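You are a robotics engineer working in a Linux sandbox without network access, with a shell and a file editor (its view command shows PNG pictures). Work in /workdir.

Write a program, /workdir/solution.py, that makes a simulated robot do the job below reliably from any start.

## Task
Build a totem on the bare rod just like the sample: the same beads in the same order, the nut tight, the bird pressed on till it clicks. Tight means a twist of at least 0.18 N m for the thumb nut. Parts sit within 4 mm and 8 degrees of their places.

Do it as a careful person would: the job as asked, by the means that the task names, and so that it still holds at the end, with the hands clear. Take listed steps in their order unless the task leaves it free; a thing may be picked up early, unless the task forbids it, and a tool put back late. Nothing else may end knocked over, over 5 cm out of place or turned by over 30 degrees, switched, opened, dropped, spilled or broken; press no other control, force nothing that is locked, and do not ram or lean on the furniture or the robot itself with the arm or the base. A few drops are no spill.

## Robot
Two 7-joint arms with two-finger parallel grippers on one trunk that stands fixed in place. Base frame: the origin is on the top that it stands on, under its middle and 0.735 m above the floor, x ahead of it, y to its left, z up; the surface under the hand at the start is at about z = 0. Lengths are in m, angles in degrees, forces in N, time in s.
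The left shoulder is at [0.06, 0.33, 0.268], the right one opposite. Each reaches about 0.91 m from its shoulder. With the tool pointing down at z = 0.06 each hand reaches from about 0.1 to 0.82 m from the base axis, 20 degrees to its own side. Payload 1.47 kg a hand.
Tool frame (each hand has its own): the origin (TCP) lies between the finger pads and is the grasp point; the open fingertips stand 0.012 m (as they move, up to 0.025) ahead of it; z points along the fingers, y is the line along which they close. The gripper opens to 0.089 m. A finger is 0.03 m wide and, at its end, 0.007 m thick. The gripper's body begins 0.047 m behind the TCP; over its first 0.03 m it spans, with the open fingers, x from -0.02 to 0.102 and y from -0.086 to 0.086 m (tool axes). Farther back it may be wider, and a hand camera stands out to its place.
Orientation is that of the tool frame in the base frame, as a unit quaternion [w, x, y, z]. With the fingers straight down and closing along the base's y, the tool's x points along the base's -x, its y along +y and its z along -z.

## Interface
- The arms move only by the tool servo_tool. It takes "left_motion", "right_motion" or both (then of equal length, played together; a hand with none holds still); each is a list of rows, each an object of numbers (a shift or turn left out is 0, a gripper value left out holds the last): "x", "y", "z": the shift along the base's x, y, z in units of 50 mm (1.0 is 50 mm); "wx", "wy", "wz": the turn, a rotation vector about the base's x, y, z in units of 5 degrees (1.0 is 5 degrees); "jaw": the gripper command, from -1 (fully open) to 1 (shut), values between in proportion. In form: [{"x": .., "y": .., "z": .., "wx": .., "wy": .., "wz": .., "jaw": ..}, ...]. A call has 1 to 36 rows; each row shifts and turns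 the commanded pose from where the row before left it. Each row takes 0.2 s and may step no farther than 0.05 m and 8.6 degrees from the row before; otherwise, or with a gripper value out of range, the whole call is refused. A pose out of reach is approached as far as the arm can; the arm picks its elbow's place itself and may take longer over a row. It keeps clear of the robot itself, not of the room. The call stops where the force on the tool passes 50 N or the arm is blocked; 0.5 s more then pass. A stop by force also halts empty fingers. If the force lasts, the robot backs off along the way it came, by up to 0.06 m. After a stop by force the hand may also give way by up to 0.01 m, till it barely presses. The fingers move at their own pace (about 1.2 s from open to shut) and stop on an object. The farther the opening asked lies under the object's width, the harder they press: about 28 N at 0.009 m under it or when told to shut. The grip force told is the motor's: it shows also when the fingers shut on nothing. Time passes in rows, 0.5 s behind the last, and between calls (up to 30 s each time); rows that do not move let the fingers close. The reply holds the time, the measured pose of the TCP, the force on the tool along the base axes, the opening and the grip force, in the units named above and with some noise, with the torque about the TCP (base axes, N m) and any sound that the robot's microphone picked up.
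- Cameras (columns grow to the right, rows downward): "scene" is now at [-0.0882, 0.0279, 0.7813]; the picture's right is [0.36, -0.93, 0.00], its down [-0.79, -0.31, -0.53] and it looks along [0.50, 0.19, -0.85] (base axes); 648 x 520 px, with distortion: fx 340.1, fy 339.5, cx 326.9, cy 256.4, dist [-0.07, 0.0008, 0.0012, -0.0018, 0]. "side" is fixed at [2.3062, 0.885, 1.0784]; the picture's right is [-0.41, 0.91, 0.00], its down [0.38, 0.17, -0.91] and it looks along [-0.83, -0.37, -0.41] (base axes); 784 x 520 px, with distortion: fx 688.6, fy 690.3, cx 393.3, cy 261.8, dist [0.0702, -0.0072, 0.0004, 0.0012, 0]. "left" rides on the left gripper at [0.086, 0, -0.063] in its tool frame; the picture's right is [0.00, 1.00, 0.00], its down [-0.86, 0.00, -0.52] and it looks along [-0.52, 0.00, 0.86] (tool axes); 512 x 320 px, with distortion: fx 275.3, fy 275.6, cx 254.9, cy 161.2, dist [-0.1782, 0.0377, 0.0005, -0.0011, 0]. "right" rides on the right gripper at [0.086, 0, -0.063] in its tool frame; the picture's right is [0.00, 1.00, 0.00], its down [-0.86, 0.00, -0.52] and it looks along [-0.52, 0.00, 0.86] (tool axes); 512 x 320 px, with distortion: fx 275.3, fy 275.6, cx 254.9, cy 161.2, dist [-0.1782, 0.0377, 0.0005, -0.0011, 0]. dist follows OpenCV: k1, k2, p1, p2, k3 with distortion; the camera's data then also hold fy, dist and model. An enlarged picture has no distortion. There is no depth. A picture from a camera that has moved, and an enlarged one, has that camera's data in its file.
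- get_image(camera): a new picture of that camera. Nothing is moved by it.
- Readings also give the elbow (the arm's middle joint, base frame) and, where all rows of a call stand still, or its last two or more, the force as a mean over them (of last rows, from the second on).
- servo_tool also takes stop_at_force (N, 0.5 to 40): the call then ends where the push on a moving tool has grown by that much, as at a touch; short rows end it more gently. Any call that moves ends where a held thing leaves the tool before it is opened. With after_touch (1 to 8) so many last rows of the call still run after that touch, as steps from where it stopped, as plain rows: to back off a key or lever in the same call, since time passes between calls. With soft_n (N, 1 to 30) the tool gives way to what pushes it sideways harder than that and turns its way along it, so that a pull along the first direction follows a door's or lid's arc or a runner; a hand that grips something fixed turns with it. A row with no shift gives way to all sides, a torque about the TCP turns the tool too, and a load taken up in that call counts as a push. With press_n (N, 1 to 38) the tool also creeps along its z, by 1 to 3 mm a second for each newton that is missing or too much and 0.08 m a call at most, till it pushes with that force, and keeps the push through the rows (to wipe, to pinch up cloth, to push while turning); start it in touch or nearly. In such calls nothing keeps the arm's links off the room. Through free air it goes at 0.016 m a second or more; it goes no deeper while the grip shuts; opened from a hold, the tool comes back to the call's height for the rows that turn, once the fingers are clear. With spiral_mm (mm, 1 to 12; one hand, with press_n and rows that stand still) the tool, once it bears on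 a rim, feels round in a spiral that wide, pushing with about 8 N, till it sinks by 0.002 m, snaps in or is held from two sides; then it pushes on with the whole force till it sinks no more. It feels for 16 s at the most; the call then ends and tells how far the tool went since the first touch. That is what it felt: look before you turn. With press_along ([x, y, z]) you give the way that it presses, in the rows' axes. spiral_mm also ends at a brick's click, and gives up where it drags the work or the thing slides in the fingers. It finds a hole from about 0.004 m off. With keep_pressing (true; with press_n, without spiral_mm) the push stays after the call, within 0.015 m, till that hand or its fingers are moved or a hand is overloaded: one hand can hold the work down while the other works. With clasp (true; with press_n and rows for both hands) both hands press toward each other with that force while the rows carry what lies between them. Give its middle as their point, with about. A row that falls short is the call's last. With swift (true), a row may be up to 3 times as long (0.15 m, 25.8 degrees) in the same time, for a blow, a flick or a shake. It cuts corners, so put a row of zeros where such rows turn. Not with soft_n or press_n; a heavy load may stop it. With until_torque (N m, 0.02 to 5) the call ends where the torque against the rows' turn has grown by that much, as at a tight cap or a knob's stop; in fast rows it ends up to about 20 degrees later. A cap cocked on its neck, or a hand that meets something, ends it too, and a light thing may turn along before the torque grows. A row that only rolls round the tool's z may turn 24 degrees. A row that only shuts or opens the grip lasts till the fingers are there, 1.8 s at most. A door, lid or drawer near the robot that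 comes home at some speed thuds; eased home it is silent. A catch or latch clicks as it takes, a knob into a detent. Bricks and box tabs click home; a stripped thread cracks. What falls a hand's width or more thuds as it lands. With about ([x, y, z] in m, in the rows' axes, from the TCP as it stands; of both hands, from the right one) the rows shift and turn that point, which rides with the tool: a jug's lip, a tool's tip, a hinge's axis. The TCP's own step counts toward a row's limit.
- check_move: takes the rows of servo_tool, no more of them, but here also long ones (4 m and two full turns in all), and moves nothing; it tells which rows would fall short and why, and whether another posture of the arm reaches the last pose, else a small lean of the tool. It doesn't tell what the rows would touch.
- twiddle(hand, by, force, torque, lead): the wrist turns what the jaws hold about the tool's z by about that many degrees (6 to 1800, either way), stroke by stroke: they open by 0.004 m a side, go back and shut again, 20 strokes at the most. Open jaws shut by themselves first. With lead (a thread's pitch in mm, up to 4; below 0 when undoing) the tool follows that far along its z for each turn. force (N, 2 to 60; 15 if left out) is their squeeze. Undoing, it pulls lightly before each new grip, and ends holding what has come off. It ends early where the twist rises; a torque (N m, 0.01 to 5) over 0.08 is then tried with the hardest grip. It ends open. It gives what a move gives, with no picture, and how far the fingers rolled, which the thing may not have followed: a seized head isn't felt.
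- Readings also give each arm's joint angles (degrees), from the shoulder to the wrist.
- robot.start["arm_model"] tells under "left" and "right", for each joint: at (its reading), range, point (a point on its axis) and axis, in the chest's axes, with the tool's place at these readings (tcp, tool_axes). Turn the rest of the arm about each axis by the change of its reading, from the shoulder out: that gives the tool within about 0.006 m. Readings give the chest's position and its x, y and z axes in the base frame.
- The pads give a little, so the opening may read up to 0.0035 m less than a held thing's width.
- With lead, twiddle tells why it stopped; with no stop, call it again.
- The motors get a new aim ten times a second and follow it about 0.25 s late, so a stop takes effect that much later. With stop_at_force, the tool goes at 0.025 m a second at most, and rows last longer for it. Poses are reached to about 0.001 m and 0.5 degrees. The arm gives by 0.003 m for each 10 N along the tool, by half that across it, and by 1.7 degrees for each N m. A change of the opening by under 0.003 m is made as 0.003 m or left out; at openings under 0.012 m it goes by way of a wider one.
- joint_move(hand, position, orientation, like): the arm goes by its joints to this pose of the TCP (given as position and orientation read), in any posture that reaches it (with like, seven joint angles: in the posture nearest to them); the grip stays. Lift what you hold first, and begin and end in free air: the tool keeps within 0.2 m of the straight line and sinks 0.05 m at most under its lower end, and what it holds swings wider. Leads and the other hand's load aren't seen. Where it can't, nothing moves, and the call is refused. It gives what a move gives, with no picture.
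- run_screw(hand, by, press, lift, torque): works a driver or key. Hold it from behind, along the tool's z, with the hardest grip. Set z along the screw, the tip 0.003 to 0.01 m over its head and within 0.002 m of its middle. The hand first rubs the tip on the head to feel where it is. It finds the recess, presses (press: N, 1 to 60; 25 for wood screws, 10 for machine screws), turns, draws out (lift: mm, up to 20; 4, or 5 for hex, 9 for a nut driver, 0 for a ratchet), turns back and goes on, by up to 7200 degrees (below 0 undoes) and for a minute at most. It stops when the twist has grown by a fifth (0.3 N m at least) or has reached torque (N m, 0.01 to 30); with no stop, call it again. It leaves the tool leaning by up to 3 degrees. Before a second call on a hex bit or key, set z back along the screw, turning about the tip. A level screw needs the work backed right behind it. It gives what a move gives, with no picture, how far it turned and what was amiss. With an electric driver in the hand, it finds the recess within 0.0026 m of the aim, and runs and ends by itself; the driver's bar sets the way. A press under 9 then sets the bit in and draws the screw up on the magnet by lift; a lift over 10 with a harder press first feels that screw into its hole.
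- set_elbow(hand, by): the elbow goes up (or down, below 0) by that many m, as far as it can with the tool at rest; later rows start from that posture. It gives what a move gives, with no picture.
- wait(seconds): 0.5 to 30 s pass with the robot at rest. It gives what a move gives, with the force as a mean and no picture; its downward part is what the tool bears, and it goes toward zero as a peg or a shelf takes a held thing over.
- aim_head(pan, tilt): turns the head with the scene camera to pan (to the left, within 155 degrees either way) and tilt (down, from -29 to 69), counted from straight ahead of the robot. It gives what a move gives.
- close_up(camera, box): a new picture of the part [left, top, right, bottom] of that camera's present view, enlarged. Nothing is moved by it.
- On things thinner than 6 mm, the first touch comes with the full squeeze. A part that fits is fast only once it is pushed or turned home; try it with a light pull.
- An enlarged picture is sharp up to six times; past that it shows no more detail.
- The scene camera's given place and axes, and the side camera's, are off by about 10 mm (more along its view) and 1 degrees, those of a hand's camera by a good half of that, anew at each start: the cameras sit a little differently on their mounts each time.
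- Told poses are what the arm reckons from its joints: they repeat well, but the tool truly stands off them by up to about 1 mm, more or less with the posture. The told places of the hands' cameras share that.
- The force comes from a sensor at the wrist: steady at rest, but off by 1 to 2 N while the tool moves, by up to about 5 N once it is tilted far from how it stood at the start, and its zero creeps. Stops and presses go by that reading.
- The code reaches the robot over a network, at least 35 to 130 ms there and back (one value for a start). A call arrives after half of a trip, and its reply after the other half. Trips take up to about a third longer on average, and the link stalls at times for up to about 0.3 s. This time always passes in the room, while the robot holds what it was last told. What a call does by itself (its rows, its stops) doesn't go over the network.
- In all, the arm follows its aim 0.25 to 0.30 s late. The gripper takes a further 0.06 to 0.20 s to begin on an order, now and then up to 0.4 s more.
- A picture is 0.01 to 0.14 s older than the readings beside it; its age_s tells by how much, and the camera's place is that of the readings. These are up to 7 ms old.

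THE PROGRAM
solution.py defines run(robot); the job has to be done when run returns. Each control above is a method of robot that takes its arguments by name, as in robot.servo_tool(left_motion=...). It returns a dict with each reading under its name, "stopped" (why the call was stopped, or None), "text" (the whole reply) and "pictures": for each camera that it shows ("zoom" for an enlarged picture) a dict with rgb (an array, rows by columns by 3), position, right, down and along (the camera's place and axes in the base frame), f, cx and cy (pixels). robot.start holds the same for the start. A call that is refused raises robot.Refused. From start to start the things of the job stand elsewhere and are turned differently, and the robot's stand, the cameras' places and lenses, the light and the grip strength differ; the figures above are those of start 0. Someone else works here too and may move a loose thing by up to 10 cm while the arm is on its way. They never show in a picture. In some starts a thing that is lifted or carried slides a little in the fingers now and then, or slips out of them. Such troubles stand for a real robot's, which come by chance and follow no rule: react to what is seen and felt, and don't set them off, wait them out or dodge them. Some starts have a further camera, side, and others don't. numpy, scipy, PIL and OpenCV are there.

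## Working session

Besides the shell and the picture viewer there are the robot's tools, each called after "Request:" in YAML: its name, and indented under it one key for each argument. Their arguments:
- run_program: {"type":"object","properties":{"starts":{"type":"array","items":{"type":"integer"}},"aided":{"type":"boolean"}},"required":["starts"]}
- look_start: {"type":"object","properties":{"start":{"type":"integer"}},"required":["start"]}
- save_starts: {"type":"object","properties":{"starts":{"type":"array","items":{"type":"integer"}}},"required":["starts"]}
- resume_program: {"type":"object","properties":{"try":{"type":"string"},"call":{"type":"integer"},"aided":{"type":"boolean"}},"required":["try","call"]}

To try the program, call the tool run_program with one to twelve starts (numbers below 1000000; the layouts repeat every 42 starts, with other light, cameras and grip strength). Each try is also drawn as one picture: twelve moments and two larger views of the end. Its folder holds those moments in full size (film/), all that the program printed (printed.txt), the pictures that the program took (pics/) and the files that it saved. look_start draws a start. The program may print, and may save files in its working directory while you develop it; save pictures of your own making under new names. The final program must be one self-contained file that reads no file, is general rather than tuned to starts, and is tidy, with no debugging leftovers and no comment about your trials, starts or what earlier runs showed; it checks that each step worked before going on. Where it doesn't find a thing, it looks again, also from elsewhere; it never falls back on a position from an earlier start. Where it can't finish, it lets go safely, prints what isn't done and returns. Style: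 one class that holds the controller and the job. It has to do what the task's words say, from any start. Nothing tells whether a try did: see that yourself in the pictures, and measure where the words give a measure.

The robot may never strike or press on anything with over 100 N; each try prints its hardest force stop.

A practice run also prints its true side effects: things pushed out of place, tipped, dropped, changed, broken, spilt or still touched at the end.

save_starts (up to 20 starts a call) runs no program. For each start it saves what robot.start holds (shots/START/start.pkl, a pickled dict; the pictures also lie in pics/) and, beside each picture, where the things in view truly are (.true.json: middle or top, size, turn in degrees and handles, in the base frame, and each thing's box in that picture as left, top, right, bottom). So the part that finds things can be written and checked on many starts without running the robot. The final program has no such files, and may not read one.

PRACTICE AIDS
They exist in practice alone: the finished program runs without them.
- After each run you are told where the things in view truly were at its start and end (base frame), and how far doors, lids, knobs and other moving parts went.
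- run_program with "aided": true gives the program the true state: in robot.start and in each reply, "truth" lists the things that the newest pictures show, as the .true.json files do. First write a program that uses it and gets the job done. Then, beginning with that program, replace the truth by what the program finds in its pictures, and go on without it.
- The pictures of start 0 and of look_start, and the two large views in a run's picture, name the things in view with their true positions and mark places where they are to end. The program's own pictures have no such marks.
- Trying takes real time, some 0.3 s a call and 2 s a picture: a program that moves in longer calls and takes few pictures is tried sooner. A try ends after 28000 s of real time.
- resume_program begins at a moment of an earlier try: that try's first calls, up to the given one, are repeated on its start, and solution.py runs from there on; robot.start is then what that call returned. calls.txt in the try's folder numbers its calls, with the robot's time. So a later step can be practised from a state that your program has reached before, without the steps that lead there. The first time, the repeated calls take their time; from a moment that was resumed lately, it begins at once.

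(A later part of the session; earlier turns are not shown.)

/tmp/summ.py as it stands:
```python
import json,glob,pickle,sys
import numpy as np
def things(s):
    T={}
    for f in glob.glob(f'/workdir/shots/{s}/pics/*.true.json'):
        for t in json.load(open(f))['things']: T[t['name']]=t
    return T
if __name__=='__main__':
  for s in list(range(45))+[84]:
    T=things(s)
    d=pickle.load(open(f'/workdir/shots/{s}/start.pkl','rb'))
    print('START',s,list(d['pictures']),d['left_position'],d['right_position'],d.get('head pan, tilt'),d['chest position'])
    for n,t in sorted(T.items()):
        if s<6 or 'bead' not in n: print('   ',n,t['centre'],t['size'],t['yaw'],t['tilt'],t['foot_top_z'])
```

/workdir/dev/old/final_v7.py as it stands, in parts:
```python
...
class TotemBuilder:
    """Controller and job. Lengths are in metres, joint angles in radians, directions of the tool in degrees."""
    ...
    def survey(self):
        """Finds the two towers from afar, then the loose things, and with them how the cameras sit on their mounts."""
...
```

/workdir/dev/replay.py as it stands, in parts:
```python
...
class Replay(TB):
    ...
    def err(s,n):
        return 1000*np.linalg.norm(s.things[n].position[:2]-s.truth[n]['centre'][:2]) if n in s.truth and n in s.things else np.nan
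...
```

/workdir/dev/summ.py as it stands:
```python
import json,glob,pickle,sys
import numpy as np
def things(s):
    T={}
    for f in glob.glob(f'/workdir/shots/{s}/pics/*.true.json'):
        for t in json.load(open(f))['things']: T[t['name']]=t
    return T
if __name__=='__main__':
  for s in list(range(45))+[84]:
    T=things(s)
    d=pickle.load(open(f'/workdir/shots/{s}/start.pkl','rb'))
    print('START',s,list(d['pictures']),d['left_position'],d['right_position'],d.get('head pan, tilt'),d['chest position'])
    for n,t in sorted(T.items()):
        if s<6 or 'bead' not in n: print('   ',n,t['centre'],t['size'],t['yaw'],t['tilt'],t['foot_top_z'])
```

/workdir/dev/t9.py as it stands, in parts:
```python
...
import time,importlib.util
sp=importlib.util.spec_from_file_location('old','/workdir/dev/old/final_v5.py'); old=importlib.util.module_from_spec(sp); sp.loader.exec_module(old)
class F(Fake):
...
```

```bash
cd /workdir/dev; for d in ../runs/077_*; do echo -n "$(basename $d) $(tail -1 $d/calls.txt); "; done; echo
cat > /tmp/eq.py <<'E'
import sys; sys.path.insert(0,'/workdir/dev')
from replay import *
import importlib.util
sp=importlib.util.spec_from_file_location('v7','/workdir/dev/old/final_v7.py'); v7=importlib.util.module_from_spec(sp); sp.loader.exec_module(v7)
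class Old(Replay): survey=v7.TotemBuilder.survey
for run in sys.argv[1:]:
    out=[]
    for C in (Old,Replay):
        s=C(run)
        try: s.survey(); e='ok'
        except Exception as x: e=repr(x)
        out.append((e,len(s.shown),{n:t.position.tolist() for n,t in s.things.items()}))
    print(run,out[0][:2],out[1][:2],'identical',out[0]==out[1],len(out[1][2]),'things, worst %.1f mm'%np.nanmax([s.err(n) for n in s.things]),flush=True)
E
(timeout 240 python /tmp/eq.py 077_start187 077_start190 & timeout 240 python /tmp/eq.py 077_start193 077_start295; wait)
```

```text
077_start187 405 739.9 s joint_move; 077_start188 400 749.8 s joint_move; 077_start189 407 784.4 s joint_move; 077_start190 440 818.5 s joint_move; 077_start191 409 763.1 s joint_move; 077_start192 445 861.7 s joint_move; 077_start193 411 784.4 s joint_move; 077_start194 426 789.5 s joint_move; 077_start195 401 744.2 s joint_move; 077_start196 418 738.4 s joint_move; 077_start253 24 48.0 s joint_move; 077_start295 431 781.2 s joint_move; 
077_start187 ('ok', 12) ('ok', 12) identical True 13 things, worst 3.4 mm
077_start193 ('ok', 12) ('ok', 12) identical True 13 things, worst 2.8 mm
077_start190 ('ok', 12) ('ok', 12) identical True 13 things, worst 1.5 mm
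077_start295 ('ok', 12) ('ok', 12) identical True 13 things, worst 2.5 mm
```

View /workdir/runs/079_start253/film.png

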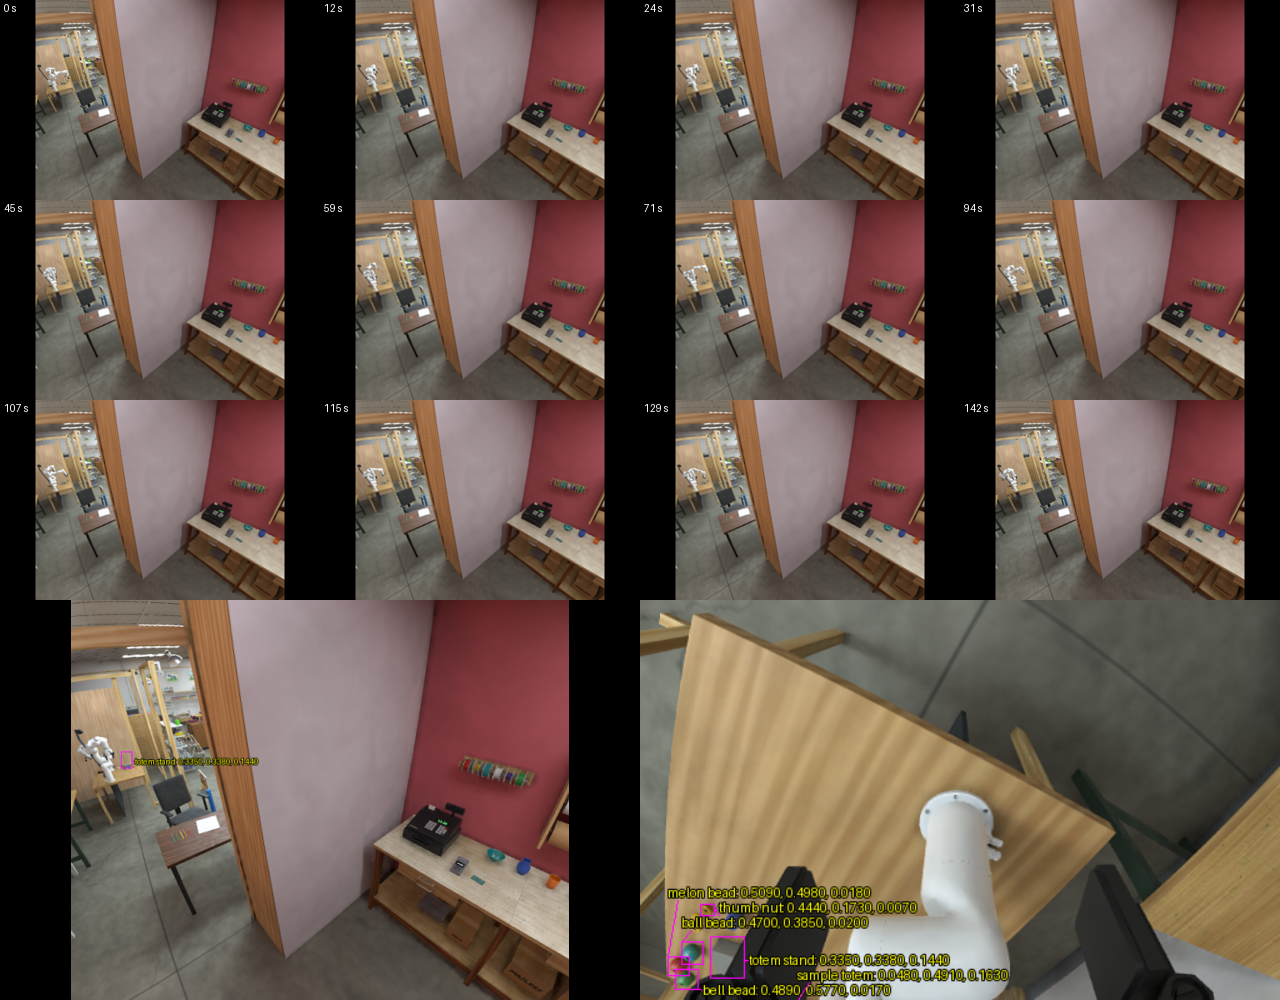

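```bash
cd /workdir; cp dev/old/final_v8.py solution.py; cp -r dev/parts dev/old/parts_v8; python -c "import solution; print(solution.run, solution.TotemBuilder)"; grep -n "^class \|^def \|^import \|^from " solution.py; grep -n -i "truth\|open(\|pickle\|print(" solution.py; awk 'length>120' solution.py | wc -l; diff dev/old/final_v7.py solution.py | grep -c '^[<>]'; tail -3 solution.py
```

```text
<function run at 0x7f93eab94d60> <class 'solution.TotemBuilder'>
2:from itertools import product
3:from types import SimpleNamespace as Record
5:import cv2
6:import numpy as np
7:from scipy.spatial import ConvexHull
8:from scipy.spatial.transform import Rotation
11:class TotemBuilder:
1516:def run(robot):
1268:                print(f"Setting down: {trouble}.")
1438:                print(f"The {name}: {trouble}.")
1507:            print(f"The totem is not finished: {trouble}. Not done: {', '.join(undone)}.")
1513:                print(f"The {hand} arm is not parked: {trouble}.")
0
22

def run(robot):
    TotemBuilder(robot).work()
```

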